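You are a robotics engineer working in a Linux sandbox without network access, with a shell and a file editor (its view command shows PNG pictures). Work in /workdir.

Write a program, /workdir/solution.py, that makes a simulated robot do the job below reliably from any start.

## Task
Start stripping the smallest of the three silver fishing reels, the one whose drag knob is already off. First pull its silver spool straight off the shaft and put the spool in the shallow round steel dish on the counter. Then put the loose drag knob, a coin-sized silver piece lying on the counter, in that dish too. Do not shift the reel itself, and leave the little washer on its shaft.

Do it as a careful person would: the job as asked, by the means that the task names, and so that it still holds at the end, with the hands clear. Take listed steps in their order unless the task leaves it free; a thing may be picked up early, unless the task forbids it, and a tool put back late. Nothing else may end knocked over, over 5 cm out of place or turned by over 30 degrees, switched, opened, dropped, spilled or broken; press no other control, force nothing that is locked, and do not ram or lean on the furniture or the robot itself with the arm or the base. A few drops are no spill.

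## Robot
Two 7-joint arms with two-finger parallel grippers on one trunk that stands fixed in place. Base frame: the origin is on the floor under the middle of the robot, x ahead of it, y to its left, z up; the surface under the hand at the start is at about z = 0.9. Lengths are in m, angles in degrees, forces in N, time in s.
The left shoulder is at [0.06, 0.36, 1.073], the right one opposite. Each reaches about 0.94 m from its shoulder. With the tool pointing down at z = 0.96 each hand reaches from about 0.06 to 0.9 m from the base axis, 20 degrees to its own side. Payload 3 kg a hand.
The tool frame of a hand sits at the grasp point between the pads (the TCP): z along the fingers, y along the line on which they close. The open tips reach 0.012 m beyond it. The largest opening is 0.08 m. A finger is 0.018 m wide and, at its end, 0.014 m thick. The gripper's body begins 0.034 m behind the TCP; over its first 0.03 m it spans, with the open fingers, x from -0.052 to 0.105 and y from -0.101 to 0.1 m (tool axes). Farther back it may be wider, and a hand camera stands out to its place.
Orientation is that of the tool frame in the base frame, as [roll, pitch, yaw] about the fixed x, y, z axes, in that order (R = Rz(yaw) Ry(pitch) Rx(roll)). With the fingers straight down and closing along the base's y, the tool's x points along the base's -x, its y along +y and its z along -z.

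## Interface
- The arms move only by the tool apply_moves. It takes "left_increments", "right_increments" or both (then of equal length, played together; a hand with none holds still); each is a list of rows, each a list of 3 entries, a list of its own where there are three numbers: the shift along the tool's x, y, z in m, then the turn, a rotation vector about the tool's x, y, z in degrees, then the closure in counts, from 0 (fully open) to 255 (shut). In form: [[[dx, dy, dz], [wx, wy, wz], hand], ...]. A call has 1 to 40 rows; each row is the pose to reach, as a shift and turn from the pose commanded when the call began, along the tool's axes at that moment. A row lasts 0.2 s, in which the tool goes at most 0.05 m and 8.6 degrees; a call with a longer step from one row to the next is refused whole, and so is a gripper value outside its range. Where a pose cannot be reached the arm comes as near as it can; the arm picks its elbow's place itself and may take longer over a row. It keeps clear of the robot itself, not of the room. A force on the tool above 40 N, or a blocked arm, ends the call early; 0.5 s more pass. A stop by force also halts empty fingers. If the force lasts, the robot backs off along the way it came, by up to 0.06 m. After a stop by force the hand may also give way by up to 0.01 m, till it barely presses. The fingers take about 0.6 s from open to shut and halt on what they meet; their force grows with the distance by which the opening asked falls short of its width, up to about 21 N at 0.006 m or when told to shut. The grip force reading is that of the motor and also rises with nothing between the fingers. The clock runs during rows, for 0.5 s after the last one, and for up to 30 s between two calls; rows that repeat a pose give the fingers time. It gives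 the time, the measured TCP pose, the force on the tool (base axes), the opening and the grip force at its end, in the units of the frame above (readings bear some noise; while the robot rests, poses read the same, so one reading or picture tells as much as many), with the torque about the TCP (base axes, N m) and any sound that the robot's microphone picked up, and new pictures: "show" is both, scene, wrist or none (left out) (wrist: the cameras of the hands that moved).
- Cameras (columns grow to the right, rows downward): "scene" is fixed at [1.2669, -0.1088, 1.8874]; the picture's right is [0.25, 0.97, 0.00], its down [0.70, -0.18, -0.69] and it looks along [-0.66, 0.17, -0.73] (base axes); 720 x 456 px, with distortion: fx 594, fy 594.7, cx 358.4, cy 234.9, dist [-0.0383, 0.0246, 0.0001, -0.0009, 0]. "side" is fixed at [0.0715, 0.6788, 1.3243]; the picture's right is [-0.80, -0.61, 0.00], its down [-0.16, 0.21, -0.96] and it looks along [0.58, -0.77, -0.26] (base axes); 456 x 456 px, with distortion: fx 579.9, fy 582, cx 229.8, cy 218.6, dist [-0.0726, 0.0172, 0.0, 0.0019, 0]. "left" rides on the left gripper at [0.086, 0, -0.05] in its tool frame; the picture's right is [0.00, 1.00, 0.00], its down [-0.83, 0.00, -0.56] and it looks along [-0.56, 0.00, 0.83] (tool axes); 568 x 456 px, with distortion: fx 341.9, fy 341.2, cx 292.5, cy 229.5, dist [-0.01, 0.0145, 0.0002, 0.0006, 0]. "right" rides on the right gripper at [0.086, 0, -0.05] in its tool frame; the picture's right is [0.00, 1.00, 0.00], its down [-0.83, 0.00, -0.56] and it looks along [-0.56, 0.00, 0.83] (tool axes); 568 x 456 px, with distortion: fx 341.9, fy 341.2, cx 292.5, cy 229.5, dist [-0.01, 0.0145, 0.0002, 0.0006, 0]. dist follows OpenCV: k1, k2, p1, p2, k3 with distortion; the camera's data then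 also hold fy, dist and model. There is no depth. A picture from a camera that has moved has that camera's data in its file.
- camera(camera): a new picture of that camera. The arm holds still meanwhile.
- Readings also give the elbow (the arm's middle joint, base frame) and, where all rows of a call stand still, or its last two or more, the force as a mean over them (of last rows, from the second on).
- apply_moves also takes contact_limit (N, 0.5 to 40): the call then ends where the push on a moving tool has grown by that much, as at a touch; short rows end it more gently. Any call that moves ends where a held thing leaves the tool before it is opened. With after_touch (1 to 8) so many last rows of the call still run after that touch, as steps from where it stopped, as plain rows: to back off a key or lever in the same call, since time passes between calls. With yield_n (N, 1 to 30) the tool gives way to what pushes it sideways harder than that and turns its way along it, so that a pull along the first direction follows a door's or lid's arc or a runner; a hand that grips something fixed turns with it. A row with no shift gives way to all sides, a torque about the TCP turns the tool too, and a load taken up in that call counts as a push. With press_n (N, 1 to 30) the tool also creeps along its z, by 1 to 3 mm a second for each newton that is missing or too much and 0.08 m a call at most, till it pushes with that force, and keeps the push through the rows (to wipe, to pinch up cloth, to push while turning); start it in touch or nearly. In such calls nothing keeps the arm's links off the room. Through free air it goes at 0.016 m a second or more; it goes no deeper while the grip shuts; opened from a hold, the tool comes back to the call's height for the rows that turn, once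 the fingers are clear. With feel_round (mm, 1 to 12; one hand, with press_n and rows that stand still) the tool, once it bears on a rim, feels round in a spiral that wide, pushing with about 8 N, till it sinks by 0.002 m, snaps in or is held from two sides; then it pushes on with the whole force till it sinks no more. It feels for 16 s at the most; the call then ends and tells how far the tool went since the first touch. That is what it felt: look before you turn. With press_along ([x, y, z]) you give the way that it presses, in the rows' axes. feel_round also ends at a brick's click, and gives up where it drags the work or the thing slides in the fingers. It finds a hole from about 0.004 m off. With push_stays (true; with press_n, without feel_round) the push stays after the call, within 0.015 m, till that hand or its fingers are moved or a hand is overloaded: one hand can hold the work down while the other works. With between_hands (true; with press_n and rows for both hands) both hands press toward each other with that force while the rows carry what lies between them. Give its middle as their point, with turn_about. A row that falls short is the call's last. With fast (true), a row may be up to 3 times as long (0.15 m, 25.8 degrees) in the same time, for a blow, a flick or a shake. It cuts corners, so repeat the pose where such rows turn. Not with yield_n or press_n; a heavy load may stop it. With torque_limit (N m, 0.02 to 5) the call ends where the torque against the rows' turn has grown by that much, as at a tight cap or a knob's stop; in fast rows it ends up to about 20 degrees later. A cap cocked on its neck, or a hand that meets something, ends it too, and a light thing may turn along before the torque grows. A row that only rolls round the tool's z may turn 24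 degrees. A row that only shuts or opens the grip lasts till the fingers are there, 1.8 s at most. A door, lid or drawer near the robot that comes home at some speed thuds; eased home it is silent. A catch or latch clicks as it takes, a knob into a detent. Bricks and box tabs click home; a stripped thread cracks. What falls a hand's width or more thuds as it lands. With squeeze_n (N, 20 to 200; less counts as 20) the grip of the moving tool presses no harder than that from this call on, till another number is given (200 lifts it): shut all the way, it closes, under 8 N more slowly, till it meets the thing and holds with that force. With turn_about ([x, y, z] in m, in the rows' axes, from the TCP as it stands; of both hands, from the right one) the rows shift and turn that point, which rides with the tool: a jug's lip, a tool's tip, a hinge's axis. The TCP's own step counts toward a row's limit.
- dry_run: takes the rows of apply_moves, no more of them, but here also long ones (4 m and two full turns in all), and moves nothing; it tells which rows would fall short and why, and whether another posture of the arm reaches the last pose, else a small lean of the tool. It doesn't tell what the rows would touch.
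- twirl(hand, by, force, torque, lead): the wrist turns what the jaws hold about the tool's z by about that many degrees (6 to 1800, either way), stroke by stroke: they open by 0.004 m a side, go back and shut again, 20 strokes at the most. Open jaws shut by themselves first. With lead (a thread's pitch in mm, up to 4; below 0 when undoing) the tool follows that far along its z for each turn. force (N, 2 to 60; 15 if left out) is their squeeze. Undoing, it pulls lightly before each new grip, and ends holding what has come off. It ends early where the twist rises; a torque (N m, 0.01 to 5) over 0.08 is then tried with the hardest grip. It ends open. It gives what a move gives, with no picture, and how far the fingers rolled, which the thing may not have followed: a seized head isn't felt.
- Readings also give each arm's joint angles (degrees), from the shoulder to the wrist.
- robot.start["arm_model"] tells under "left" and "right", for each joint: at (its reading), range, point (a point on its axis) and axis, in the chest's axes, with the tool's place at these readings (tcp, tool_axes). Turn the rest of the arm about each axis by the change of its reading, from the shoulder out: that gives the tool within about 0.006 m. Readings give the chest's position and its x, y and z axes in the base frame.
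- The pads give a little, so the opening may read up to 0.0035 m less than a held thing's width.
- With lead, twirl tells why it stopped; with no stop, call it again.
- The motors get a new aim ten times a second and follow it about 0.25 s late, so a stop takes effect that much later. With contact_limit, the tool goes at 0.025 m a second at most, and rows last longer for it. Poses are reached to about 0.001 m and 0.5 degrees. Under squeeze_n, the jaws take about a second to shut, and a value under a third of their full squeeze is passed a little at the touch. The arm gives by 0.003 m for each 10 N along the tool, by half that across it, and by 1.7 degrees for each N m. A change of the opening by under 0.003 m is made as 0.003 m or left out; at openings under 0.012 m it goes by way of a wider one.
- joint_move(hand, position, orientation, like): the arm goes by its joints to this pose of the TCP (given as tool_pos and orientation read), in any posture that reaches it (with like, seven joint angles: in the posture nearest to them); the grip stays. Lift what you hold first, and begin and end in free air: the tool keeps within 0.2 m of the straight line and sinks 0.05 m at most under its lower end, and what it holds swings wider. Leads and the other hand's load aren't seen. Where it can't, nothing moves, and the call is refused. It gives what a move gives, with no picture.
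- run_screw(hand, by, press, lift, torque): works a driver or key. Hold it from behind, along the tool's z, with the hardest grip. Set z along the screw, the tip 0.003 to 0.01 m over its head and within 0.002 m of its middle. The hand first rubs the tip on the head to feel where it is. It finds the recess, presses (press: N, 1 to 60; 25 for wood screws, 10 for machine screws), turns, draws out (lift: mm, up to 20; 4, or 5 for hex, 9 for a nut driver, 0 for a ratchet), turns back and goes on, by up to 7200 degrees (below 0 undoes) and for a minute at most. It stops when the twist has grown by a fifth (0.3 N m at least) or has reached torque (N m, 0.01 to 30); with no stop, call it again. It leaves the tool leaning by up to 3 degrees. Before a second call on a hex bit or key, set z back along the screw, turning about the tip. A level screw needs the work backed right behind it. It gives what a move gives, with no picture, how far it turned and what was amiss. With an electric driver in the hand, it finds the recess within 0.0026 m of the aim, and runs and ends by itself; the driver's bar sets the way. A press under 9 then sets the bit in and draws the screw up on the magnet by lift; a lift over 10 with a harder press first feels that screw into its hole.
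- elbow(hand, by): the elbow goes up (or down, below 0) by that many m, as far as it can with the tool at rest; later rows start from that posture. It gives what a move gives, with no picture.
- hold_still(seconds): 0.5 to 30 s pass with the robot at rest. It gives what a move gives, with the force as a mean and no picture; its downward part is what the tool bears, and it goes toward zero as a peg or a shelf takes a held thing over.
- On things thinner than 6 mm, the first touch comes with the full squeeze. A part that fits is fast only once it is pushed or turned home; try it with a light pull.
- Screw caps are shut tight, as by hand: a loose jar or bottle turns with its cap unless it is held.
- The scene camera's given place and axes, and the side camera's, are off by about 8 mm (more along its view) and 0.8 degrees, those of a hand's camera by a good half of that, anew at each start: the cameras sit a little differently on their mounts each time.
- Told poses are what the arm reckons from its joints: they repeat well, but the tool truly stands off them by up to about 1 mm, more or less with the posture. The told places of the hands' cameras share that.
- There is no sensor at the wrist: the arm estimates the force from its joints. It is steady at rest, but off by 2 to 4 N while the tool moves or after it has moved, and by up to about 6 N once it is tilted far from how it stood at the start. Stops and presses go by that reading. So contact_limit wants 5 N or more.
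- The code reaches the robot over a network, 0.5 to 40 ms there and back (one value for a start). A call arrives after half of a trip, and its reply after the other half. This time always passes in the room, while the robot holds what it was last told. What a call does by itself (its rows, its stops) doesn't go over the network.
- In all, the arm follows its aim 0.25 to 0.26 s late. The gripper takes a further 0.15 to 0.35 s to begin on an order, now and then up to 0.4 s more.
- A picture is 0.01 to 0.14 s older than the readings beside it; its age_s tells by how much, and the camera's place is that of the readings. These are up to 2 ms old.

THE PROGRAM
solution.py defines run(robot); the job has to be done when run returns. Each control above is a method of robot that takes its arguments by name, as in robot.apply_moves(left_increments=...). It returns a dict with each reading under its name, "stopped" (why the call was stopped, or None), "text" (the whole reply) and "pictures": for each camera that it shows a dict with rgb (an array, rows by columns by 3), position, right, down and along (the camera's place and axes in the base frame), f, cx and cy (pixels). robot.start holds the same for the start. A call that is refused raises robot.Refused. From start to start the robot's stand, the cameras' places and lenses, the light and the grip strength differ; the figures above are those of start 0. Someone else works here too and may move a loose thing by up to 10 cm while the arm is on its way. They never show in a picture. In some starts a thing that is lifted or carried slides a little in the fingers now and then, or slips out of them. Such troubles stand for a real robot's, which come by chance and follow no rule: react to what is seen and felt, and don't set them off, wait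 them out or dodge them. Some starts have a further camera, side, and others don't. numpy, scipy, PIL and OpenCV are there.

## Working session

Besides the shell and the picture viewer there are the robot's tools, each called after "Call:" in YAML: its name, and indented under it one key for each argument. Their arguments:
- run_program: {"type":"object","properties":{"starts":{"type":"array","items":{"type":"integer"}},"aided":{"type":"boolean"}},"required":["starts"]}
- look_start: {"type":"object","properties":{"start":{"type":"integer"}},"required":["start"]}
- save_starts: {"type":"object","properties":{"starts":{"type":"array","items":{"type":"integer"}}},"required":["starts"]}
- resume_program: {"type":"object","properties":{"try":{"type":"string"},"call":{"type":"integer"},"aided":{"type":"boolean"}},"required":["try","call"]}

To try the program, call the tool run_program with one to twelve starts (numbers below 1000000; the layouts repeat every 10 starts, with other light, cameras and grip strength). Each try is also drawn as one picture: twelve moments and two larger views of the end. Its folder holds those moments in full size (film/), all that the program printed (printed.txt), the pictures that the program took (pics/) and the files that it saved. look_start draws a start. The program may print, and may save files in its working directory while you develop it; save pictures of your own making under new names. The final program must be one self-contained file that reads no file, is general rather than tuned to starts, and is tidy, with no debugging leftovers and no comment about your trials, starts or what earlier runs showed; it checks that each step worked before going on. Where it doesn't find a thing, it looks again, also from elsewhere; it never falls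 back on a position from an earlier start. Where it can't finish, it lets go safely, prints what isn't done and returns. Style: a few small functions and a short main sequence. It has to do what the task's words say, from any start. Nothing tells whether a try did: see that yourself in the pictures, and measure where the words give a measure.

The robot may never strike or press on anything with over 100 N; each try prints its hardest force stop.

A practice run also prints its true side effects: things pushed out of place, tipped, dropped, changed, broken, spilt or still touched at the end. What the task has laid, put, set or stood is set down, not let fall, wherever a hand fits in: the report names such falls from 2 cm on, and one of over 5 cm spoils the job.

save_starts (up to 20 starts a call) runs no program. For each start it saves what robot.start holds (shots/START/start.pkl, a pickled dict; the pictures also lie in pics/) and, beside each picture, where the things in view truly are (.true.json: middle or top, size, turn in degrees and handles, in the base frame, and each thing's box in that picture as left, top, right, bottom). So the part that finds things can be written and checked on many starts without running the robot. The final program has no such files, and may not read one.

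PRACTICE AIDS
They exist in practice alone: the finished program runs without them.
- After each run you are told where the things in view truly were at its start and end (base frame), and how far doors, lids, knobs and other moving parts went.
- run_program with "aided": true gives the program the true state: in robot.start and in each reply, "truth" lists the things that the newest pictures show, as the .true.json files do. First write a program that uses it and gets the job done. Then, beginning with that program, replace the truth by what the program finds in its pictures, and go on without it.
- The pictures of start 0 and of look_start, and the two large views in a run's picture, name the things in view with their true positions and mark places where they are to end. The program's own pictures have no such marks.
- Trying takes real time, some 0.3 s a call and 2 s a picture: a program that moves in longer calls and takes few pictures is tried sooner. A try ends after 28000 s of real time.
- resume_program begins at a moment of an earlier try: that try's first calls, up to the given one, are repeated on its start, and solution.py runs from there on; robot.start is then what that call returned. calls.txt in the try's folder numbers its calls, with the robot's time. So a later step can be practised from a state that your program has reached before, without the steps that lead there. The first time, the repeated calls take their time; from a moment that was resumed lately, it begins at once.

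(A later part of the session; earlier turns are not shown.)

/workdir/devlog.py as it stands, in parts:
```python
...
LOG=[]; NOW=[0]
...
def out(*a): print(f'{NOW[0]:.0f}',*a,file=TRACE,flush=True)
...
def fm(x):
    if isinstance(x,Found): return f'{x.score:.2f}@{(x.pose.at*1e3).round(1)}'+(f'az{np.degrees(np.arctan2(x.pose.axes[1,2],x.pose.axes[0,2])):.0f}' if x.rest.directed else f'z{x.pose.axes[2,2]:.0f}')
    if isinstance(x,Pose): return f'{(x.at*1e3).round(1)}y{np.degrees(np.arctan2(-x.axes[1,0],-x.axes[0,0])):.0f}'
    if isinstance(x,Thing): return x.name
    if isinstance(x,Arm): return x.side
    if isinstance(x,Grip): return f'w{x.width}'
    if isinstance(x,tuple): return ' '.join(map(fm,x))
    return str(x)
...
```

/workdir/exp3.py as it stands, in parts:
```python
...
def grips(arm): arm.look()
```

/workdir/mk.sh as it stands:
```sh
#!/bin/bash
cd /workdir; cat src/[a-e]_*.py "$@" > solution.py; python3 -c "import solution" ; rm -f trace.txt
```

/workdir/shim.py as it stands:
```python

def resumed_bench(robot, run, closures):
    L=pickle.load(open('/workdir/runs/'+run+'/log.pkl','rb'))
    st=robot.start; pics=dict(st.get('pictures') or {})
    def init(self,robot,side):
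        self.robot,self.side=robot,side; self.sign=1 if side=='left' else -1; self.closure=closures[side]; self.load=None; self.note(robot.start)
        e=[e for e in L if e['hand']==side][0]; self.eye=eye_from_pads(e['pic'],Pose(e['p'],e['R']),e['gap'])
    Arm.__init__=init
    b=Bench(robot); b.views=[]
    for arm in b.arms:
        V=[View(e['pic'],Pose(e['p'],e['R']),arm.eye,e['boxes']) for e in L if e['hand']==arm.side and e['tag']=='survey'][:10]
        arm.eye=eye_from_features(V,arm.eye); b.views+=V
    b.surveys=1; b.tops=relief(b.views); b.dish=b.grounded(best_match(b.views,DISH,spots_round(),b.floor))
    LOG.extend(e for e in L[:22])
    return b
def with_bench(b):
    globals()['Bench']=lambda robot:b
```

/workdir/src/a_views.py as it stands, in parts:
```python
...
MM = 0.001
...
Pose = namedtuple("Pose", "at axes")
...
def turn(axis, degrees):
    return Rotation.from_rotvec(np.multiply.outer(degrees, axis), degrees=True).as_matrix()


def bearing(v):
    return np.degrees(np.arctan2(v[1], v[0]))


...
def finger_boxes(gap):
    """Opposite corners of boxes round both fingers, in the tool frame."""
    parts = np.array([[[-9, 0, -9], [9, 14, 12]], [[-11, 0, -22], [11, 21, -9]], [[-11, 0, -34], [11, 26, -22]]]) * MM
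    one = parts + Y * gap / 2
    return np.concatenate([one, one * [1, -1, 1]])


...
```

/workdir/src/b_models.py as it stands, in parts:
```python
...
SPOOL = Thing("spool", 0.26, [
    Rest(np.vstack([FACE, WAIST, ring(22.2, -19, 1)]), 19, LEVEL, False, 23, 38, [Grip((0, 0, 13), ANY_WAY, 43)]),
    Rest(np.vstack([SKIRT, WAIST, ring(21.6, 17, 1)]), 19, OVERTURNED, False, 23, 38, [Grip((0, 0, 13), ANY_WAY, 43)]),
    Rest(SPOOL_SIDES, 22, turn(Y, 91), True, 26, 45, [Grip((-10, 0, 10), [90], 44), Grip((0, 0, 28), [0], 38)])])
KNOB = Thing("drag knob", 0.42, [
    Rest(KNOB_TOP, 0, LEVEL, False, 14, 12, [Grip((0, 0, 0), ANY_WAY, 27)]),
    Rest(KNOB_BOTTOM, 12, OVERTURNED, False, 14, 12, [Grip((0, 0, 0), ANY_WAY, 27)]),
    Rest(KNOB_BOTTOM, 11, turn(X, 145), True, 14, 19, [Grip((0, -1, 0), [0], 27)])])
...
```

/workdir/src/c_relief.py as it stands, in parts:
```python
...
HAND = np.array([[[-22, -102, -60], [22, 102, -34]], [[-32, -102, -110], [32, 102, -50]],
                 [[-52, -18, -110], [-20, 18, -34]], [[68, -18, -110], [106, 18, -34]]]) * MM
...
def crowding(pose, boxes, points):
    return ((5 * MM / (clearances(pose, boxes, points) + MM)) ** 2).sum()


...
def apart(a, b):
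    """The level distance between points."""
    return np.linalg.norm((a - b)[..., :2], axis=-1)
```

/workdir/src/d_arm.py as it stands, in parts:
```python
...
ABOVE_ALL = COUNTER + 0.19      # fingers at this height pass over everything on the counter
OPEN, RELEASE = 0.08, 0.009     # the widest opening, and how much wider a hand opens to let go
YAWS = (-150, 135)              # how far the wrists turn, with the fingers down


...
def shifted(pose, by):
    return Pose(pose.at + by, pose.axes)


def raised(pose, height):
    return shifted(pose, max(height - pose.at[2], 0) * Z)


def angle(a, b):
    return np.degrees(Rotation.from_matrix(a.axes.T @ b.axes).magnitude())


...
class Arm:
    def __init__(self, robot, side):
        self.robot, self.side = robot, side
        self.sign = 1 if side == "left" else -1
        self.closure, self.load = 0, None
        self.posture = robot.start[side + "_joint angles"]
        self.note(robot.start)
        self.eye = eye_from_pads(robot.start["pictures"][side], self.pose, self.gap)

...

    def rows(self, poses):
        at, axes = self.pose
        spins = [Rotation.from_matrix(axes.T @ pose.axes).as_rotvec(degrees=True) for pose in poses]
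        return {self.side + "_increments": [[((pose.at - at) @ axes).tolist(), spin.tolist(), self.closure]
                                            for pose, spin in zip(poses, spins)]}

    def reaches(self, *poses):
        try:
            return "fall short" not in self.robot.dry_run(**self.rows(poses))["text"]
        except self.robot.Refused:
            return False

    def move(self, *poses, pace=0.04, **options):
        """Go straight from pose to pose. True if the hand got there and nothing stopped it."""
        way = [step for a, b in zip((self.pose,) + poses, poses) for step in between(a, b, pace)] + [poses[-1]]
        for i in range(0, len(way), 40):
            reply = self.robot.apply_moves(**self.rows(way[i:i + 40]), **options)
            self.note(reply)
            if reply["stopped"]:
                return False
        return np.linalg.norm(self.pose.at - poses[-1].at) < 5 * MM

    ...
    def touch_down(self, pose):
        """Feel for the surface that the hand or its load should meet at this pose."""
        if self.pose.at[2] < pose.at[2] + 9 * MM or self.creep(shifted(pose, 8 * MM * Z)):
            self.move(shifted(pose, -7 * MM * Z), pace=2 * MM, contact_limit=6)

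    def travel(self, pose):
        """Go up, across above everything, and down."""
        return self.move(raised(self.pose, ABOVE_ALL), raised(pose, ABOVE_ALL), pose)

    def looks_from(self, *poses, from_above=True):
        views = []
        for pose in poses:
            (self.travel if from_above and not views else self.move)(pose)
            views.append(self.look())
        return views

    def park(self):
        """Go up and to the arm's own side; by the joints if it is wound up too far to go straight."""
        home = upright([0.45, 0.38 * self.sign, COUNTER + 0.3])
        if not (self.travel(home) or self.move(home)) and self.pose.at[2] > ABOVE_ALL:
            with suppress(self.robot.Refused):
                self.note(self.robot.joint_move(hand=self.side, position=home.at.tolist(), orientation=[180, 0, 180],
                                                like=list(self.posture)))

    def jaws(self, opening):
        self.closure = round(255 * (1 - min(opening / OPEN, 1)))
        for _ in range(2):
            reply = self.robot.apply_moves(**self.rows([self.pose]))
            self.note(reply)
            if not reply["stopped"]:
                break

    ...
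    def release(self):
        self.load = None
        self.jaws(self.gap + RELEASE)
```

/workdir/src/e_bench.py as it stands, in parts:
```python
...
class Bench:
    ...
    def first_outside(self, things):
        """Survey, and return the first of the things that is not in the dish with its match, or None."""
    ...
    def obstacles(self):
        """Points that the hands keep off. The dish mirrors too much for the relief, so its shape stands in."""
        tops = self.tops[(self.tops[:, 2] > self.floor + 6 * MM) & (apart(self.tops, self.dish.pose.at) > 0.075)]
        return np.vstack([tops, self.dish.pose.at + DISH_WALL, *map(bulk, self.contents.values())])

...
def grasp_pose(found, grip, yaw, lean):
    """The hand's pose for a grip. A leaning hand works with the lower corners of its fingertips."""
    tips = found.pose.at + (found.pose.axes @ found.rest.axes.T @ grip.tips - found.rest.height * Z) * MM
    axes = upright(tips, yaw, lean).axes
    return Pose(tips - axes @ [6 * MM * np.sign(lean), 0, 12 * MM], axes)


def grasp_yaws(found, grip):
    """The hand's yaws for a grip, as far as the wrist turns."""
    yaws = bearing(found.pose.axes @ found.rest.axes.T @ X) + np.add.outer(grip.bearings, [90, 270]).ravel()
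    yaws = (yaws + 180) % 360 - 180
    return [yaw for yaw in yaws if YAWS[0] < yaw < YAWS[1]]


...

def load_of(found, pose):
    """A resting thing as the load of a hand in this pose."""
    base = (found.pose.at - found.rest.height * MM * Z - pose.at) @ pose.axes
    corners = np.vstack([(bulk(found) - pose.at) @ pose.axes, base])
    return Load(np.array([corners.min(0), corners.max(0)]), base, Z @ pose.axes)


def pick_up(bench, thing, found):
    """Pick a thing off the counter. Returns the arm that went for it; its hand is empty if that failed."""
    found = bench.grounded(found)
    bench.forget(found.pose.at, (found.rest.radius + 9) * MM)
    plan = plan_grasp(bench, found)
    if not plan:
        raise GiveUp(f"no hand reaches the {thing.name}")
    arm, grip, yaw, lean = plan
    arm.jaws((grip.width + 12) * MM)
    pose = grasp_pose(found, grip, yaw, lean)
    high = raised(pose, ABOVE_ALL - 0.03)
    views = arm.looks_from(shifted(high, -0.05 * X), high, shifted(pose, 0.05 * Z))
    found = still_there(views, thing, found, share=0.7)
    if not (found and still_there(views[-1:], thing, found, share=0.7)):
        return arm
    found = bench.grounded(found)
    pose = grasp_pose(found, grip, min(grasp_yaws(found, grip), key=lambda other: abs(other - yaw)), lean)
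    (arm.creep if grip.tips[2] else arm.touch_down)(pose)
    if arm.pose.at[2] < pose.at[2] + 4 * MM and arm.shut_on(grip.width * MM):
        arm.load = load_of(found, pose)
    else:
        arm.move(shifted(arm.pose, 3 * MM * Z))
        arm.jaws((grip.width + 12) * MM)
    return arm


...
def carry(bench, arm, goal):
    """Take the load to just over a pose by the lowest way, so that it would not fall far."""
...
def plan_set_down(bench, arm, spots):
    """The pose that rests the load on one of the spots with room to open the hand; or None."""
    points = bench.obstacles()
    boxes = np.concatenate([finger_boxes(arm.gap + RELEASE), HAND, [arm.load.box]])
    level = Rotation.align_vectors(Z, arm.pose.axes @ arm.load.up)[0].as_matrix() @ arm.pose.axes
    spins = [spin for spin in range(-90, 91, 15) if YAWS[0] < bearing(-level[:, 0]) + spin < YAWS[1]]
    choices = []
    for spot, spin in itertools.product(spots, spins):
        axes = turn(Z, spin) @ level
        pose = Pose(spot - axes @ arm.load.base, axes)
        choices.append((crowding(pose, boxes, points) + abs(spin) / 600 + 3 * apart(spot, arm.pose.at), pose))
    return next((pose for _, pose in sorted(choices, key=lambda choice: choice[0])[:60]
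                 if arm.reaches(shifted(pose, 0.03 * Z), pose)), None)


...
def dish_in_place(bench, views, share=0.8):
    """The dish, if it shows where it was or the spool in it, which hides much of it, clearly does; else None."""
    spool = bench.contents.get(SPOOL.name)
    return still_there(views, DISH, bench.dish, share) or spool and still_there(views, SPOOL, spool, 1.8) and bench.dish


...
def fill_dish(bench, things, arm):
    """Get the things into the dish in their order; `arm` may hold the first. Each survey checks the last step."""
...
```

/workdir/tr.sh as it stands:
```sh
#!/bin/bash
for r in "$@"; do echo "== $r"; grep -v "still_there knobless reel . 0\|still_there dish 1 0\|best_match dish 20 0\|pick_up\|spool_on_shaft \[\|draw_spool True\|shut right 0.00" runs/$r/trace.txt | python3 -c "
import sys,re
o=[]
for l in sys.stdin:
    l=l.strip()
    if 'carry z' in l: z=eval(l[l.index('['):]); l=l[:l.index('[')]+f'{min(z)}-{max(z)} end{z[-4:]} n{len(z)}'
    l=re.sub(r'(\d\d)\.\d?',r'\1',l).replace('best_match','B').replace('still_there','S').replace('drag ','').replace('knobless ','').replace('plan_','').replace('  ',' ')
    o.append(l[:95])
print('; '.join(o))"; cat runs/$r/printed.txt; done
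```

Call:
run_program:
  starts: [12,15,16,17,20,21]
  aided: true

```text
start 12: the program ran to its end; ended at 291 s after 415 calls; force stops 0; side effects: none; picture: runs/029_start12/film.png
truly, at the start (base frame, m): small silver reel middle [0.694, 0.064, 0.938], turned -103.0 degrees; small silver reel spool middle [0.722, 0.081, 0.962], turned -103.0 degrees; parts dish middle [0.473, -0.1, 0.911], turned -90.0 degrees; small silver reel drag knob middle [0.757, -0.015, 0.906], turned -90.0 degrees; large silver reel bail middle [0.748, -0.34, 0.996], turned to -0.0 degrees (shut 0.0, open 118.0); large silver reel drag knob middle [0.777, -0.316, 1.005], turned -115.0 degrees; bronze reel bail middle [0.701, 0.348, 1.0], turned to -0.0 degrees (shut 0.0, open 118.0); medium silver reel drag knob middle [0.773, -0.181, 0.99], turned -129.0 degrees; large silver reel spool middle [0.775, -0.335, 0.982], turned -115.0 degrees; bronze reel drag knob middle [0.678, 0.378, 1.002], turned -93.0 degrees; small silver reel bail middle [0.741, 0.093, 0.959], turned to -0.0 degrees (shut 0.0, open 118.0); bronze reel spool middle [0.682, 0.36, 0.98], turned -93.0 degrees; medium silver reel spool middle [0.766, -0.196, 0.97], turned -129.0 degrees; small silver reel rotor middle [0.723, 0.068, 0.946], turned to -0.0 degrees (shut 0.0, open 360.0); medium silver reel bail middle [0.788, -0.208, 0.979], turned to -0.0 degrees (shut 0.0, open 118.0); bronze reel rotor middle [0.686, 0.344, 0.96], turned to -0.0 degrees (shut 0.0, open 360.0)
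truly, at the end (base frame, m): small silver reel middle [0.691, 0.062, 0.938], turned -106.0 degrees; small silver reel spool middle [0.455, -0.11, 0.923], turned -156.0 degrees; parts dish middle [0.472, -0.1, 0.911], turned -90.0 degrees; small silver reel drag knob middle [0.825, -0.006, 0.906], turned -93.0 degrees; bronze reel drag knob middle [0.678, 0.378, 1.002], turned -93.0 degrees; bronze reel spool middle [0.682, 0.36, 0.98], turned -93.0 degrees; bronze reel bail middle [0.701, 0.348, 1.0], turned to -0.0 degrees (shut 0.0, open 118.0); bronze reel rotor middle [0.686, 0.344, 0.96], turned to -0.0 degrees (shut 0.0, open 360.0); bronze reel middle [0.648, 0.332, 0.949], turned -93.0 degrees; large silver reel bail middle [0.748, -0.34, 0.996], turned to -0.0 degrees (shut 0.0, open 118.0); bronze reel crank middle [0.688, 0.367, 0.917], turned to -0.0 degrees (shut 0.0, open 360.0); bronze reel anti-reverse switch middle [0.714, 0.328, 0.944], turned to -22.0 degrees (shut -22.0, open 22.0); bronze reel grip middle [0.691, 0.421, 0.917], turned to 0.0 degrees (shut 0.0, open 360.0); crumpled tissue middle [0.665, -0.272, 0.912], its own corners [[0.686, -0.201, 0.911], [0.731, -0.221, 0.914], [0.639, -0.338, 0.9], [0.619, -0.344, 0.91]], 20% lying open; banner middle [0.548, 0.67, 0.983], its own corners [[0.455, 0.846, 0.982], [0.396, 0.554, 0.979], [0.634, 0.5, 0.981], [0.693, 0.793, 0.984]], 100% lying open; large silver reel drag knob middle [0.777, -0.316, 1.005], turned -115.0 degrees
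truly, parts that move: large silver reel bail turns from 0 (shut) to 118 (open) degrees: -0 at the start, -0 to -0 on the way, -0 at the end; bronze reel bail turns from 0 (shut) to 118 (open) degrees: -0 at the start, -0 to -0 on the way, -0 at the end; small silver reel bail turns from 0 (shut) to 118 (open) degrees: -0 at the start, -0 to -0 on the way, -0 at the end; small silver reel rotor turns from 0 (shut) to 360 (open) degrees: -0 at the start, -3.3 to -0 on the way, -1.8 at the end; medium silver reel bail turns from 0 (shut) to 118 (open) degrees: -0 at the start, -0 to -0 on the way, -0 at the end; bronze reel rotor turns from 0 (shut) to 360 (open) degrees: -0 at the start, -0 to -0 on the way, -0 at the end; medium silver reel rotor turns from 0 (shut) to 360 (open) degrees: -0 at the start, -0 to -0 on the way, -0 at the end; large silver reel rotor turns from 0 (shut) to 360 (open) degrees: 0 at the start, 0 to 0 on the way, 0 at the end
Not done: no hand reaches the drag knob. Not seen in the dish: drag knob.

start 15: the program ran to its end; ended at 304 s after 210 calls; force stops 0; side effects: none; picture: runs/029_start15/film.png
truly, at the start (base frame, m): small silver reel middle [0.694, 0.064, 0.938], turned -103.0 degrees; small silver reel spool middle [0.722, 0.08, 0.962], turned -103.0 degrees; parts dish middle [0.473, -0.1, 0.911], turned -90.0 degrees; small silver reel drag knob middle [0.757, -0.015, 0.906], turned -90.0 degrees; medium silver reel drag knob middle [0.773, -0.181, 0.99], turned -129.0 degrees; medium silver reel spool middle [0.766, -0.196, 0.97], turned -129.0 degrees; medium silver reel bail middle [0.788, -0.208, 0.979], turned to -0.0 degrees (shut 0.0, open 118.0); large silver reel bail middle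 [0.748, -0.34, 0.996], turned to -0.0 degrees (shut 0.0, open 118.0); large silver reel drag knob middle [0.777, -0.316, 1.005], turned -115.0 degrees; medium silver reel rotor middle [0.761, -0.209, 0.953], turned to -0.0 degrees (shut 0.0, open 360.0); bronze reel bail middle [0.701, 0.348, 1.0], turned to -0.0 degrees (shut 0.0, open 118.0); large silver reel spool middle [0.775, -0.335, 0.982], turned -115.0 degrees; bronze reel drag knob middle [0.678, 0.377, 1.002], turned -93.0 degrees; crumpled tissue middle [0.665, -0.273, 0.912], its own corners [[0.686, -0.202, 0.911], [0.731, -0.221, 0.914], [0.639, -0.339, 0.9], [0.619, -0.344, 0.91]], 20% lying open; medium silver reel middle [0.73, -0.199, 0.943], turned -129.0 degrees; medium silver reel anti-reverse switch middle [0.772, -0.235, 0.939], turned to -22.0 degrees (shut -22.0, open 22.0)
truly, at the end (base frame, m): small silver reel middle [0.694, 0.062, 0.938], turned -105.0 degrees; small silver reel spool middle [0.491, -0.089, 0.923], turned -154.0 degrees; parts dish middle [0.473, -0.099, 0.911], turned -90.0 degrees; small silver reel drag knob middle [0.452, -0.112, 0.91], turned -163.0 degrees; bronze reel drag knob middle [0.678, 0.377, 1.002], turned -93.0 degrees; bronze reel spool middle [0.682, 0.359, 0.98], turned -93.0 degrees; bronze reel bail middle [0.701, 0.348, 1.0], turned to -0.0 degrees (shut 0.0, open 118.0); bronze reel rotor middle [0.686, 0.344, 0.96], turned to -0.0 degrees (shut 0.0, open 360.0); bronze reel middle [0.648, 0.332, 0.949], turned -93.0 degrees; large silver reel bail middle [0.748, -0.34, 0.996], turned to -0.0 degrees (shut 0.0, open 118.0); bronze reel anti-reverse switch middle [0.714, 0.327, 0.944], turned to -22.0 degrees (shut -22.0, open 22.0); bronze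 reel grip middle [0.691, 0.421, 0.917], turned to 0.0 degrees (shut 0.0, open 360.0); crumpled tissue middle [0.665, -0.273, 0.912], its own corners [[0.686, -0.202, 0.911], [0.731, -0.221, 0.914], [0.639, -0.339, 0.9], [0.619, -0.344, 0.91]], 20% lying open; banner middle [0.549, 0.67, 0.983], its own corners [[0.455, 0.846, 0.982], [0.396, 0.554, 0.979], [0.634, 0.5, 0.981], [0.693, 0.793, 0.984]], 100% lying open; large silver reel drag knob middle [0.777, -0.316, 1.005], turned -115.0 degrees; large silver reel spool middle [0.775, -0.335, 0.982], turned -115.0 degrees
truly, parts that move: medium silver reel bail turns from 0 (shut) to 118 (open) degrees: -0 at the start, -0 to -0 on the way, -0 at the end; large silver reel bail turns from 0 (shut) to 118 (open) degrees: -0 at the start, -0 to -0 on the way, -0 at the end; medium silver reel rotor turns from 0 (shut) to 360 (open) degrees: -0 at the start, -0 to -0 on the way, -0 at the end; bronze reel bail turns from 0 (shut) to 118 (open) degrees: -0 at the start, -0 to -0 on the way, -0 at the end; medium silver reel anti-reverse switch turns from -22 (shut) to 22 (open) degrees: -22 at the start, -22 to -22 on the way, -22 at the end; bronze reel rotor turns from 0 (shut) to 360 (open) degrees: -0 at the start, -0 to -0 on the way, -0 at the end; bronze reel anti-reverse switch turns from -22 (shut) to 22 (open) degrees: -22 at the start, -22 to -22 on the way, -22 at the end; bronze reel grip turns from 0 (shut) to 360 (open) degrees: 0 at the start, 0 to 0 on the way, 0 at the end

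start 16: the program ran to its end; ended at 314 s after 203 calls; force stops 0; side effects: none; picture: runs/029_start16/film.png
truly, at the start (base frame, m): small silver reel middle [0.644, 0.064, 0.938], turned -103.0 degrees; small silver reel spool middle [0.672, 0.08, 0.962], turned -103.0 degrees; parts dish middle [0.423, -0.1, 0.911], turned -90.0 degrees; small silver reel drag knob middle [0.707, -0.015, 0.906], turned -90.0 degrees; medium silver reel drag knob middle [0.723, -0.181, 0.99], turned -129.0 degrees; medium silver reel spool middle [0.716, -0.196, 0.97], turned -129.0 degrees; medium silver reel bail middle [0.738, -0.208, 0.979], turned to -0.0 degrees (shut 0.0, open 118.0); large silver reel drag knob middle [0.727, -0.316, 1.005], turned -115.0 degrees; large silver reel bail middle [0.698, -0.34, 0.996], turned to -0.0 degrees (shut 0.0, open 118.0); medium silver reel rotor middle [0.711, -0.209, 0.953], turned to -0.0 degrees (shut 0.0, open 360.0); large silver reel spool middle [0.725, -0.335, 0.982], turned -115.0 degrees; bronze reel bail middle [0.651, 0.348, 1.0], turned to -0.0 degrees (shut 0.0, open 118.0); bronze reel drag knob middle [0.628, 0.377, 1.002], turned -93.0 degrees; medium silver reel anti-reverse switch middle [0.722, -0.235, 0.939], turned to -22.0 degrees (shut -22.0, open 22.0); medium silver reel middle [0.68, -0.199, 0.943], turned -129.0 degrees; bronze reel spool middle [0.632, 0.359, 0.98], turned -93.0 degrees
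truly, at the end (base frame, m): small silver reel middle [0.643, 0.061, 0.938], turned -107.0 degrees; small silver reel spool middle [0.407, -0.11, 0.923], turned -156.0 degrees; parts dish middle [0.424, -0.099, 0.911], turned -90.0 degrees; small silver reel drag knob middle [0.445, -0.087, 0.91], turned -160.0 degrees; bronze reel drag knob middle [0.628, 0.377, 1.002], turned -93.0 degrees; bronze reel spool middle [0.632, 0.359, 0.98], turned -93.0 degrees; bronze reel bail middle [0.651, 0.348, 1.0], turned to -0.0 degrees (shut 0.0, open 118.0); bronze reel rotor middle [0.636, 0.344, 0.96], turned to -0.0 degrees (shut 0.0, open 360.0); large silver reel bail middle [0.698, -0.34, 0.996], turned to -0.0 degrees (shut 0.0, open 118.0); bronze reel middle [0.598, 0.332, 0.949], turned -93.0 degrees; bronze reel crank middle [0.638, 0.366, 0.917], turned to -0.0 degrees (shut 0.0, open 360.0); bronze reel grip middle [0.641, 0.421, 0.917], turned to 0.0 degrees (shut 0.0, open 360.0); large silver reel drag knob middle [0.727, -0.316, 1.005], turned -115.0 degrees; crumpled tissue middle [0.615, -0.273, 0.912], its own corners [[0.636, -0.202, 0.911], [0.681, -0.221, 0.914], [0.589, -0.338, 0.9], [0.569, -0.344, 0.91]], 20% lying open; large silver reel spool middle [0.725, -0.335, 0.982], turned -115.0 degrees; large silver reel rotor middle [0.723, -0.352, 0.962], turned to 0.0 degrees (shut 0.0, open 360.0)
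truly, parts that move: medium silver reel bail turns from 0 (shut) to 118 (open) degrees: -0 at the start, -0 to -0 on the way, -0 at the end; large silver reel bail turns from 0 (shut) to 118 (open) degrees: -0 at the start, -0 to -0 on the way, -0 at the end; medium silver reel rotor turns from 0 (shut) to 360 (open) degrees: -0 at the start, -0 to -0 on the way, -0 at the end; bronze reel bail turns from 0 (shut) to 118 (open) degrees: -0 at the start, -0 to -0 on the way, -0 at the end; medium silver reel anti-reverse switch turns from -22 (shut) to 22 (open) degrees: -22 at the start, -22 to -22 on the way, -22 at the end; bronze reel rotor turns from 0 (shut) to 360 (open) degrees: -0 at the start, -0 to -0 on the way, -0 at the end; bronze reel anti-reverse switch turns from -22 (shut) to 22 (open) degrees: -22 at the start, -22 to -22 on the way, -22 at the end; bronze reel crank turns from 0 (shut) to 360 (open) degrees: -0 at the start, -0 to -0 on the way, -0 at the end

start 17: the program ran to its end; ended at 306 s after 205 calls; force stops 0; side effects: none; picture: runs/029_start17/film.png
truly, at the start (base frame, m): small silver reel middle [0.694, 0.114, 0.938], turned -103.0 degrees; small silver reel spool middle [0.722, 0.13, 0.962], turned -103.0 degrees; parts dish middle [0.473, -0.05, 0.911], turned -90.0 degrees; small silver reel drag knob middle [0.757, 0.035, 0.906], turned -90.0 degrees; large silver reel bail middle [0.748, -0.29, 0.996], turned to -0.0 degrees (shut 0.0, open 118.0); medium silver reel drag knob middle [0.773, -0.131, 0.99], turned -129.0 degrees; large silver reel drag knob middle [0.777, -0.266, 1.005], turned -115.0 degrees; medium silver reel spool middle [0.766, -0.146, 0.97], turned -129.0 degrees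; crumpled tissue middle [0.665, -0.223, 0.912], its own corners [[0.686, -0.152, 0.911], [0.731, -0.171, 0.914], [0.639, -0.289, 0.9], [0.619, -0.294, 0.91]], 20% lying open; medium silver reel bail middle [0.788, -0.158, 0.979], turned to -0.0 degrees (shut 0.0, open 118.0); medium silver reel rotor middle [0.761, -0.159, 0.953], turned to -0.0 degrees (shut 0.0, open 360.0); large silver reel spool middle [0.775, -0.285, 0.982], turned -115.0 degrees; medium silver reel middle [0.73, -0.149, 0.943], turned -129.0 degrees; medium silver reel anti-reverse switch middle [0.772, -0.185, 0.939], turned to -22.0 degrees (shut -22.0, open 22.0); large silver reel rotor middle [0.773, -0.302, 0.962], turned to 0.0 degrees (shut 0.0, open 360.0); medium silver reel crank middle [0.775, -0.145, 0.915], turned to -0.0 degrees (shut 0.0, open 360.0)
truly, at the end (base frame, m): small silver reel middle [0.693, 0.113, 0.938], turned -104.0 degrees; small silver reel spool middle [0.456, -0.06, 0.923], turned -151.0 degrees; parts dish middle [0.473, -0.051, 0.911], turned -90.0 degrees; small silver reel drag knob middle [0.494, -0.038, 0.91], turned -135.0 degrees; bronze reel drag knob middle [0.678, 0.427, 1.002], turned -93.0 degrees; bronze reel spool middle [0.682, 0.409, 0.98], turned -93.0 degrees; bronze reel bail middle [0.701, 0.398, 1.0], turned to -0.0 degrees (shut 0.0, open 118.0); bronze reel rotor middle [0.686, 0.394, 0.96], turned to -0.0 degrees (shut 0.0, open 360.0); bronze reel middle [0.648, 0.382, 0.949], turned -93.0 degrees; bronze reel anti-reverse switch middle [0.714, 0.377, 0.944], turned to -22.0 degrees (shut -22.0, open 22.0); bronze reel crank middle [0.688, 0.416, 0.917], turned to -0.0 degrees (shut 0.0, open 360.0); large silver reel bail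 middle [0.748, -0.29, 0.996], turned to -0.0 degrees (shut 0.0, open 118.0); bronze reel grip middle [0.691, 0.471, 0.917], turned to 0.0 degrees (shut 0.0, open 360.0); crumpled tissue middle [0.665, -0.223, 0.912], its own corners [[0.686, -0.152, 0.911], [0.731, -0.171, 0.914], [0.639, -0.289, 0.9], [0.619, -0.294, 0.91]], 20% lying open; pen middle [0.71, -0.41, 0.904], turned -145.0 degrees; large silver reel drag knob middle [0.777, -0.266, 1.005], turned -115.0 degrees
truly, parts that move: large silver reel bail turns from 0 (shut) to 118 (open) degrees: -0 at the start, -0 to -0 on the way, -0 at the end; medium silver reel bail turns from 0 (shut) to 118 (open) degrees: -0 at the start, -0 to -0 on the way, -0 at the end; medium silver reel rotor turns from 0 (shut) to 360 (open) degrees: -0 at the start, -0 to -0 on the way, -0 at the end; medium silver reel anti-reverse switch turns from -22 (shut) to 22 (open) degrees: -22 at the start, -22 to -22 on the way, -22 at the end; large silver reel rotor turns from 0 (shut) to 360 (open) degrees: 0 at the start, 0 to 0 on the way, 0 at the end; medium silver reel crank turns from 0 (shut) to 360 (open) degrees: -0 at the start, -0 to -0 on the way, -0 at the end; bronze reel bail turns from 0 (shut) to 118 (open) degrees: -0 at the start, -0 to -0 on the way, -0 at the end; bronze reel rotor turns from 0 (shut) to 360 (open) degrees: -0 at the start, -0 to -0 on the way, -0 at the end

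start 20: the program ran to its end; ended at 301 s after 203 calls; force stops 0; side effects: none; picture: runs/029_start20/film.png
truly, at the start (base frame, m): small silver reel middle [0.644, 0.064, 0.938], turned -103.0 degrees; small silver reel spool middle [0.672, 0.08, 0.962], turned -103.0 degrees; parts dish middle [0.423, -0.1, 0.911], turned -90.0 degrees; small silver reel drag knob middle [0.707, -0.015, 0.906], turned -90.0 degrees; bronze reel bail middle [0.651, 0.348, 1.0], turned to -0.0 degrees (shut 0.0, open 118.0); bronze reel drag knob middle [0.628, 0.377, 1.002], turned -93.0 degrees; bronze reel spool middle [0.632, 0.359, 0.98], turned -93.0 degrees; bronze reel rotor middle [0.636, 0.344, 0.96], turned to -0.0 degrees (shut 0.0, open 360.0); bronze reel anti-reverse switch middle [0.664, 0.327, 0.944], turned to -22.0 degrees (shut -22.0, open 22.0); bronze reel middle [0.598, 0.332, 0.949], turned -93.0 degrees; small silver reel bail middle [0.691, 0.092, 0.959], turned to -0.0 degrees (shut 0.0, open 118.0); large silver reel bail middle [0.698, -0.34, 0.996], turned to -0.0 degrees (shut 0.0, open 118.0); small silver reel rotor middle [0.673, 0.068, 0.946], turned to -0.0 degrees (shut 0.0, open 360.0); bronze reel crank middle [0.638, 0.366, 0.917], turned to -0.0 degrees (shut 0.0, open 360.0); large silver reel drag knob middle [0.727, -0.316, 1.005], turned -115.0 degrees; small silver reel grip middle [0.687, 0.126, 0.913], turned to 0.0 degrees (shut 0.0, open 360.0)
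truly, at the end (base frame, m): small silver reel middle [0.643, 0.063, 0.938], turned -104.0 degrees; small silver reel spool middle [0.407, -0.11, 0.923], turned -150.0 degrees; parts dish middle [0.423, -0.099, 0.911], turned -90.0 degrees; small silver reel drag knob middle [0.445, -0.087, 0.91], turned -151.0 degrees; bronze reel drag knob middle [0.628, 0.377, 1.002], turned -93.0 degrees; bronze reel spool middle [0.632, 0.359, 0.98], turned -93.0 degrees; bronze reel bail middle [0.651, 0.348, 1.0], turned to -0.0 degrees (shut 0.0, open 118.0); bronze reel rotor middle [0.636, 0.344, 0.96], turned to -0.0 degrees (shut 0.0, open 360.0); large silver reel bail middle [0.698, -0.34, 0.996], turned to -0.0 degrees (shut 0.0, open 118.0); bronze reel middle [0.598, 0.332, 0.949], turned -93.0 degrees; bronze reel anti-reverse switch middle [0.664, 0.327, 0.944], turned to -22.0 degrees (shut -22.0, open 22.0); bronze reel crank middle [0.638, 0.366, 0.917], turned to -0.0 degrees (shut 0.0, open 360.0); bronze reel grip middle [0.641, 0.421, 0.917], turned to 0.0 degrees (shut 0.0, open 360.0); large silver reel drag knob middle [0.727, -0.316, 1.005], turned -115.0 degrees; crumpled tissue middle [0.615, -0.273, 0.912], its own corners [[0.636, -0.202, 0.911], [0.681, -0.221, 0.914], [0.589, -0.338, 0.9], [0.569, -0.344, 0.91]], 20% lying open; large silver reel spool middle [0.725, -0.335, 0.982], turned -115.0 degrees
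truly, parts that move: bronze reel bail turns from 0 (shut) to 118 (open) degrees: -0 at the start, -0 to -0 on the way, -0 at the end; bronze reel rotor turns from 0 (shut) to 360 (open) degrees: -0 at the start, -0 to -0 on the way, -0 at the end; bronze reel anti-reverse switch turns from -22 (shut) to 22 (open) degrees: -22 at the start, -22 to -22 on the way, -22 at the end; small silver reel bail turns from 0 (shut) to 118 (open) degrees: -0 at the start, -0 to -0 on the way, -0 at the end; large silver reel bail turns from 0 (shut) to 118 (open) degrees: -0 at the start, -0 to -0 on the way, -0 at the end; small silver reel rotor turns from 0 (shut) to 360 (open) degrees: -0 at the start, -3.4 to 4.4 on the way, 3 at the end; bronze reel crank turns from 0 (shut) to 360 (open) degrees: -0 at the start, -0 to -0 on the way, -0 at the end; small silver reel grip turns from 0 (shut) to 360 (open) degrees: 0 at the start, -10.6 to 3.2 on the way, -9.5 at the end

start 21: the program ran to its end; ended at 299 s after 203 calls; force stops 0; side effects: none; picture: runs/029_start21/film.png
truly, at the start (base frame, m): small silver reel middle [0.694, 0.114, 0.938], turned -103.0 degrees; small silver reel spool middle [0.722, 0.131, 0.962], turned -103.0 degrees; parts dish middle [0.473, -0.05, 0.911], turned -90.0 degrees; small silver reel drag knob middle [0.757, 0.035, 0.906], turned -90.0 degrees; bronze reel drag knob middle [0.678, 0.428, 1.002], turned -93.0 degrees; bronze reel bail middle [0.701, 0.398, 1.0], turned to -0.0 degrees (shut 0.0, open 118.0); bronze reel spool middle [0.682, 0.41, 0.98], turned -93.0 degrees; bronze reel rotor middle [0.686, 0.394, 0.96], turned to -0.0 degrees (shut 0.0, open 360.0); bronze reel middle [0.648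, 0.382, 0.949], turned -93.0 degrees; bronze reel anti-reverse switch middle [0.714, 0.378, 0.944], turned to -22.0 degrees (shut -22.0, open 22.0); bronze reel crank middle [0.688, 0.417, 0.917], turned to -0.0 degrees (shut 0.0, open 360.0); small silver reel bail middle [0.741, 0.143, 0.959], turned to -0.0 degrees (shut 0.0, open 118.0); small silver reel rotor middle [0.723, 0.118, 0.946], turned to -0.0 degrees (shut 0.0, open 360.0); bronze reel grip middle [0.691, 0.471, 0.917], turned to 0.0 degrees (shut 0.0, open 360.0); medium silver reel drag knob middle [0.773, -0.131, 0.99], turned -129.0 degrees; small silver reel grip middle [0.737, 0.177, 0.913], turned to 0.0 degrees (shut 0.0, open 360.0)
truly, at the end (base frame, m): small silver reel middle [0.693, 0.113, 0.938], turned -105.0 degrees; small silver reel spool middle [0.459, -0.059, 0.923], turned -152.0 degrees; parts dish middle [0.477, -0.05, 0.911], turned -92.0 degrees; small silver reel drag knob middle [0.495, -0.039, 0.91], turned -114.0 degrees; bronze reel drag knob middle [0.678, 0.428, 1.002], turned -93.0 degrees; bronze reel spool middle [0.682, 0.41, 0.98], turned -93.0 degrees; bronze reel bail middle [0.701, 0.398, 1.0], turned to -0.0 degrees (shut 0.0, open 118.0); bronze reel rotor middle [0.686, 0.394, 0.96], turned to -0.0 degrees (shut 0.0, open 360.0); bronze reel middle [0.648, 0.382, 0.949], turned -93.0 degrees; bronze reel anti-reverse switch middle [0.714, 0.378, 0.944], turned to -22.0 degrees (shut -22.0, open 22.0); large silver reel bail middle [0.748, -0.29, 0.996], turned to -0.0 degrees (shut 0.0, open 118.0); bronze reel grip middle [0.691, 0.471, 0.917], turned to 0.0 degrees (shut 0.0, open 360.0); crumpled tissue middle [0.665, -0.222, 0.912], its own corners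 [[0.686, -0.151, 0.911], [0.731, -0.171, 0.914], [0.639, -0.288, 0.9], [0.619, -0.294, 0.91]], 20% lying open; pen middle [0.71, -0.41, 0.904], turned -145.0 degrees; large silver reel drag knob middle [0.777, -0.266, 1.005], turned -115.0 degrees; large silver reel spool middle [0.775, -0.285, 0.982], turned -115.0 degrees
truly, parts that move: bronze reel bail turns from 0 (shut) to 118 (open) degrees: -0 at the start, -0 to -0 on the way, -0 at the end; bronze reel rotor turns from 0 (shut) to 360 (open) degrees: -0 at the start, -0 to -0 on the way, -0 at the end; bronze reel anti-reverse switch turns from -22 (shut) to 22 (open) degrees: -22 at the start, -22 to -22 on the way, -22 at the end; bronze reel crank turns from 0 (shut) to 360 (open) degrees: -0 at the start, -0 to -0 on the way, -0 at the end; small silver reel bail turns from 0 (shut) to 118 (open) degrees: -0 at the start, -0 to -0 on the way, -0 at the end; small silver reel rotor turns from 0 (shut) to 360 (open) degrees: -0 at the start, -3.4 to 0.2 on the way, -3.4 at the end; bronze reel grip turns from 0 (shut) to 360 (open) degrees: 0 at the start, 0 to 0 on the way, 0 at the end; small silver reel grip turns from 0 (shut) to 360 (open) degrees: 0 at the start, -12 to 3.9 on the way, -10.7 at the end
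```

```bash
cd /workdir; ./tr.sh 029_start12 029_start15 029_start21; python3 - <<'EOF'
def rep(p,a,b):
    s=open(p).read(); assert s.count(a)==1,(p,a); open(p,'w').write(s.replace(a,b))
D='/workdir/src/d_arm.py';E='/workdir/src/e_bench.py'
rep(D,'''YAWS = (-150, 135)              # how far the wrists turn, with the fingers down
''','''YAWS = (-220, 120)              # how far the left wrist turns with the fingers down; the right one mirrors it
''')
rep(D,'''def angle(a, b):''','''def backed(pose, height):
    """A pose drawn back along its fingers to this height."""
    return shifted(pose, (height - pose.at[2]) / pose.axes[2, 2] * pose.axes[:, 2])


def angle(a, b):''')
rep(D,'''    def rows(self, poses):''','''    def yaw(self, axes):
        """The yaw of a hand with these axes, counted so that it doesn't jump within the wrist's range."""
        return self.sign * ((self.sign * bearing(-axes[:, 0]) - YAWS[0] + 10) % 360 + YAWS[0] - 10)

    def turns_to(self, yaw):
        return YAWS[0] < self.sign * yaw < YAWS[1]

    def rows(self, poses):''')
rep(D,'''        for i in range(0, len(way), 40):
            reply = self.robot.apply_moves(**self.rows(way[i:i + 40]), **options)''','''        for i in range(0, len(way), 22):
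            reply = self.robot.apply_moves(**self.rows(way[i:i + 22]), **options)''')
rep(D,'''    def travel(self, pose):
        """Go up, across above everything, and down."""
        return self.move(raised(self.pose, ABOVE_ALL), raised(pose, ABOVE_ALL), pose)
''','''    def route(self, pose):
        """Up, across above everything, and down; turning the way round that the wrist allows."""
        a, b = raised(self.pose, ABOVE_ALL), raised(pose, ABOVE_ALL)
        return a, Pose((a.at + b.at) / 2, turn(Z, (self.yaw(b.axes) - self.yaw(a.axes)) / 2) @ a.axes), b, pose

    def travel(self, pose):
        return self.move(*self.route(pose))
''')
s=open(E).read()
a=s.index("def grasp_yaws"); b=s.index("def load_of")
s=s[:a]+'''def grasp_poses(found, grip, lean):
    """The hand's poses for a grip, from all sides."""
    facing = bearing(found.pose.axes @ found.rest.axes.T @ X)
    return [grasp_pose(found, grip, facing + line + side, lean) for line in grip.bearings for side in (90, 270)]


def plan_grasp(bench, found):
    """The arm, grip, lean and pose that take a thing with the most room to spare; or None."""
    points, choices = bench.obstacles(), []
    for grip, lean in itertools.product(found.rest.grips, (0, 12, -12, -25, -35)):
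        boxes = np.concatenate([finger_boxes((grip.width + 12) * MM), HAND])
        for pose in grasp_poses(found, grip, lean):
            cost = crowding(pose, boxes, points) + abs(lean) / 40
            for arm in bench.arms:
                yaw, span = arm.yaw(pose.axes), apart(pose.at - 0.2 * pose.axes[:, 2], arm.shoulder)
                if arm.turns_to(yaw) and span < 0.8:
                    choices.append((cost + abs(yaw) / 600 + 0.05 * (yaw * arm.sign > 0) + 0.3 * span, arm, grip, lean, pose))
    for _, arm, grip, lean, pose in sorted(choices, key=lambda choice: choice[0]):
        if arm.reaches(*arm.route(backed(pose, ABOVE_ALL - 0.03)), shifted(pose, [0.01, 0, -0.005])):
            return arm, grip, lean, pose
    return None


'''+s[b:]
open(E,'w').write(s)
rep(E,'''    arm, grip, yaw, lean = plan
    arm.jaws((grip.width + 12) * MM)
    pose = grasp_pose(found, grip, yaw, lean)
    high = raised(pose, ABOVE_ALL - 0.03)
    views = arm.looks_from(shifted(high, -0.05 * X), high, shifted(pose, 0.05 * Z))
''','''    arm, grip, lean, pose = plan
    arm.jaws((grip.width + 12) * MM)
    high = backed(pose, ABOVE_ALL - 0.03)
    views = arm.looks_from(shifted(high, -0.05 * X), high, backed(pose, pose.at[2] + 0.05))
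''')
rep(E,'''    pose = grasp_pose(found, grip, min(grasp_yaws(found, grip), key=lambda other: abs(other - yaw)), lean)
''','''    pose = min(grasp_poses(found, grip, lean), key=lambda other: angle(other, pose))
''')
rep(E,"if YAWS[0] < bearing(-level[:, 0]) + spin < YAWS[1]]","if arm.turns_to(arm.yaw(level) + spin)]")
rep(D,'''        self.closure, self.load = 0, None
''','''        self.shoulder = np.array([0.06, 0.36 * self.sign, 1.073])
        self.closure, self.load = 0, None
''')
EOF
sed -i "s/self.closure=closures\[side\];/self.closure=closures[side]; self.shoulder=np.array([0.06,0.36*self.sign,1.073]); self.posture=[5,2,5,87,0,90,10];/" shim.py; grep -n "apply_moves\|camera" runs/029_start12/calls.txt | sed -n 88,112p | cut -c1-110
```

```text
== 029_start12
47 B reel 20 0.37@[720 82 960]az95; 97 shut left 0.043 [717 85 966]y78; 97 load [ 0. 0. 27] [-0. 0. -1.]; 110 load [ 4. 1. 29] [-0.04 -0.03 -1. ]; 110 take_aside None; 110 set_down [ 457 -108 933]y33; 115 carry z 958-962 end[962, 962, 958, 958] n15; 120 touch [ 458 -108  932]y33; 169 B spool 20 0.49@[ 455 -109 920]z1; 169 B knob 20 0.57@[759 -13 897]z1; 169 grasp right w27 100 12; 207 S knob 3 0.32@[757 -13 899]z1; 207 S knob 1 None 0.24@[749 -13 899]z1; 257 B spool 20 0.46@[ 455 -109 920]z1; 257 B knob 20 0.68@[827 -4.4 898]z1; 257 grasp None
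Not done: no hand reaches the drag knob. Not seen in the dish: drag knob.
== 029_start15
47 B reel 20 0.44@[721 80 961]az94; 95 shut left 0.0435 [722 86 966]y78; 95 load [ 0. 0. 27] [-0. 0. -1.]; 108 load [-7. 0. 28] [ 0.14 -0.01 -0.99]; 108 take_aside None; 108 set_down [488 -90 932]y33; 113 carry z 957-961 end[961, 961, 961, 961] n14; 113 S dish 1 None 0.40@[473 -99 899]z1; 113 B dish 1 0.40@[473 -99 899]z1; 118 touch [488 -91 931]y33; 168 B spool 20 0.54@[490 -90 922]z1; 168 B knob 20 0.59@[757 -15 899]z1; 168 grasp right w27 110 12; 205 S knob 3 0.48@[756 -14 899]z1; 205 S knob 1 0.50@[756 -14 899]z1; 210 touch [755 -11 913]y110; 212 shut right 0.0252 [755 -11 913]y110; 212 set_down [ 455 -109 916]y35; 217 carry z 941-949 end[945, 945, 941, 941] n22; 222 touch [ 455 -109 917]y35; 272 B spool 20 0.53@[490 -89 922]z1; 272 B knob 20 0.61@[ 451 -112 902]z1
== 029_start21
47 B reel 20 0.44@[721 131 960]az95; 94 shut left 0.0428 [719 135 966]y77; 94 load [-0. -0. 27] [-0. 0. -1.]; 107 load [ 3. 1. 27] [-0.02 -0.03 -1. ]; 107 take_aside None; 107 set_down [457 -57 930]y33; 111 carry z 955-959 end[959, 959, 955, 955] n15; 117 touch [456 -57 931]y33; 165 B spool 20 0.50@[455 -58 922]z1; 165 B knob 20 0.63@[756 35 899]z1; 165 grasp right w27 70 12; 203 S knob 3 0.44@[757 36 898]z1; 203 S knob 1 0.43@[757 36 898]z1; 208 touch [758  40 913]y70; 209 shut right 0.025 [759 39 913]y70; 209 set_down [496 -34 916]y40; 213 carry z 941-945 end[945, 945, 941, 941] n15; 213 S dish 1 None 0.26@[473 -49 899]z1; 213 S spool 1 0.48@[456 -58 922]z1; 214 S dish 1 None 0.30@[473 -49 899]z1; 214 S spool 1 0.49@[456 -58 922]z1; 218 touch [496 -33 917]y40; 267 B spool 20 0.47@[459 -58 922 ]z1; 267 B knob 20 0.49@[495 -38 902]z1
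91:91 127.9 s apply_moves
92:92 129.6 s apply_moves
93:93 131.5 s apply_moves
94:94 131.5 s camera
95:95 132.8 s apply_moves
96:96 132.8 s camera
97:97 134.7 s apply_moves
98:98 134.7 s camera
99:99 136.4 s apply_moves
100:100 136.4 s camera
101:101 138.3 s apply_moves
102:102 138.3 s camera
103:103 139.8 s apply_moves
104:104 139.8 s camera
105:105 141.1 s apply_moves
106:106 141.1 s camera
107:107 143.0 s apply_moves
108:108 143.0 s camera
109:109 144.5 s apply_moves
110:110 144.5 s camera
111:111 146.4 s apply_moves
112:112 146.5 s camera
113:113 149.6 s apply_moves
114:114 151.3 s apply_moves
115:115 151.3 s camera
```

```bash
cd /workdir; python3 - <<'EOF'
def rep(p,a,b):
    s=open(p).read(); assert s.count(a)==1,(p,a); open(p,'w').write(s.replace(a,b))
E='/workdir/src/e_bench.py'
rep(E,'''                    choices.append((cost + abs(yaw) / 600 + 0.05 * (yaw * arm.sign > 0) + 0.3 * span, arm, grip, lean, pose))
''','''                    strain = abs(yaw) / 600 + 0.05 * (yaw * arm.sign > 0) + 0.3 * span
                    choices.append((cost + strain, arm, grip, lean, pose))
''')
rep(E,"SPOOL, spool, 1.8)","SPOOL, spool, 1.6)")
EOF
cat > exp6.py <<'EOF'

def run(robot):
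    b=resumed_bench(robot,'029_start12',dict(left=0,right=0))
    try:
        for target in TARGETS:
            thing,found=b.first_outside([SPOOL,KNOB])
            for k in range(3):
                arm=pick_up(b,thing,found)
                if arm.load: break
                thing,found=b.first_outside([SPOOL,KNOB])
            if target is None: break
            goal=plan_set_down(b,arm,np.array([[*target,b.floor]]))
            out('stage',fm(goal)); carry(b,arm,goal); arm.touch_down(goal); arm.release()
        fill_dish(b,[SPOOL,KNOB],arm)
    except GiveUp as e: print(e)
    finally: pickle.dump(LOG,open('log.pkl','wb'))
    for arm in b.arms: arm.park()
_pg=plan_grasp
def plan_grasp(bench,found):
    if FORCE:
        lean=FORCE.pop(0); grip=found.rest.grips[0]; pts=bench.obstacles(); boxes=np.concatenate([finger_boxes((grip.width + 12) * MM), HAND])
        for pose in sorted(grasp_poses(found,grip,lean),key=lambda p:crowding(p,boxes,pts)+2*p.axes[0,2]*-1):
            for arm in bench.arms[::-1]:
                if arm.turns_to(arm.yaw(pose.axes)) and arm.reaches(*arm.route(backed(pose, ABOVE_ALL - 0.03)),pose):
                    out('forced',arm.side,fm(pose),arm.yaw(pose.axes),crowding(pose,boxes,pts)); return arm,grip,lean,pose
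    return _pg(bench,found)
FORCE=[-25]; TARGETS=[(0.83,-0.01),(0.857,-0.015),None]
EOF
./mk.sh devlog.py shim.py exp6.py;  awk 'length>120{print FILENAME": "FNR": "length}' src/*.py
```

```text
(no output)
```

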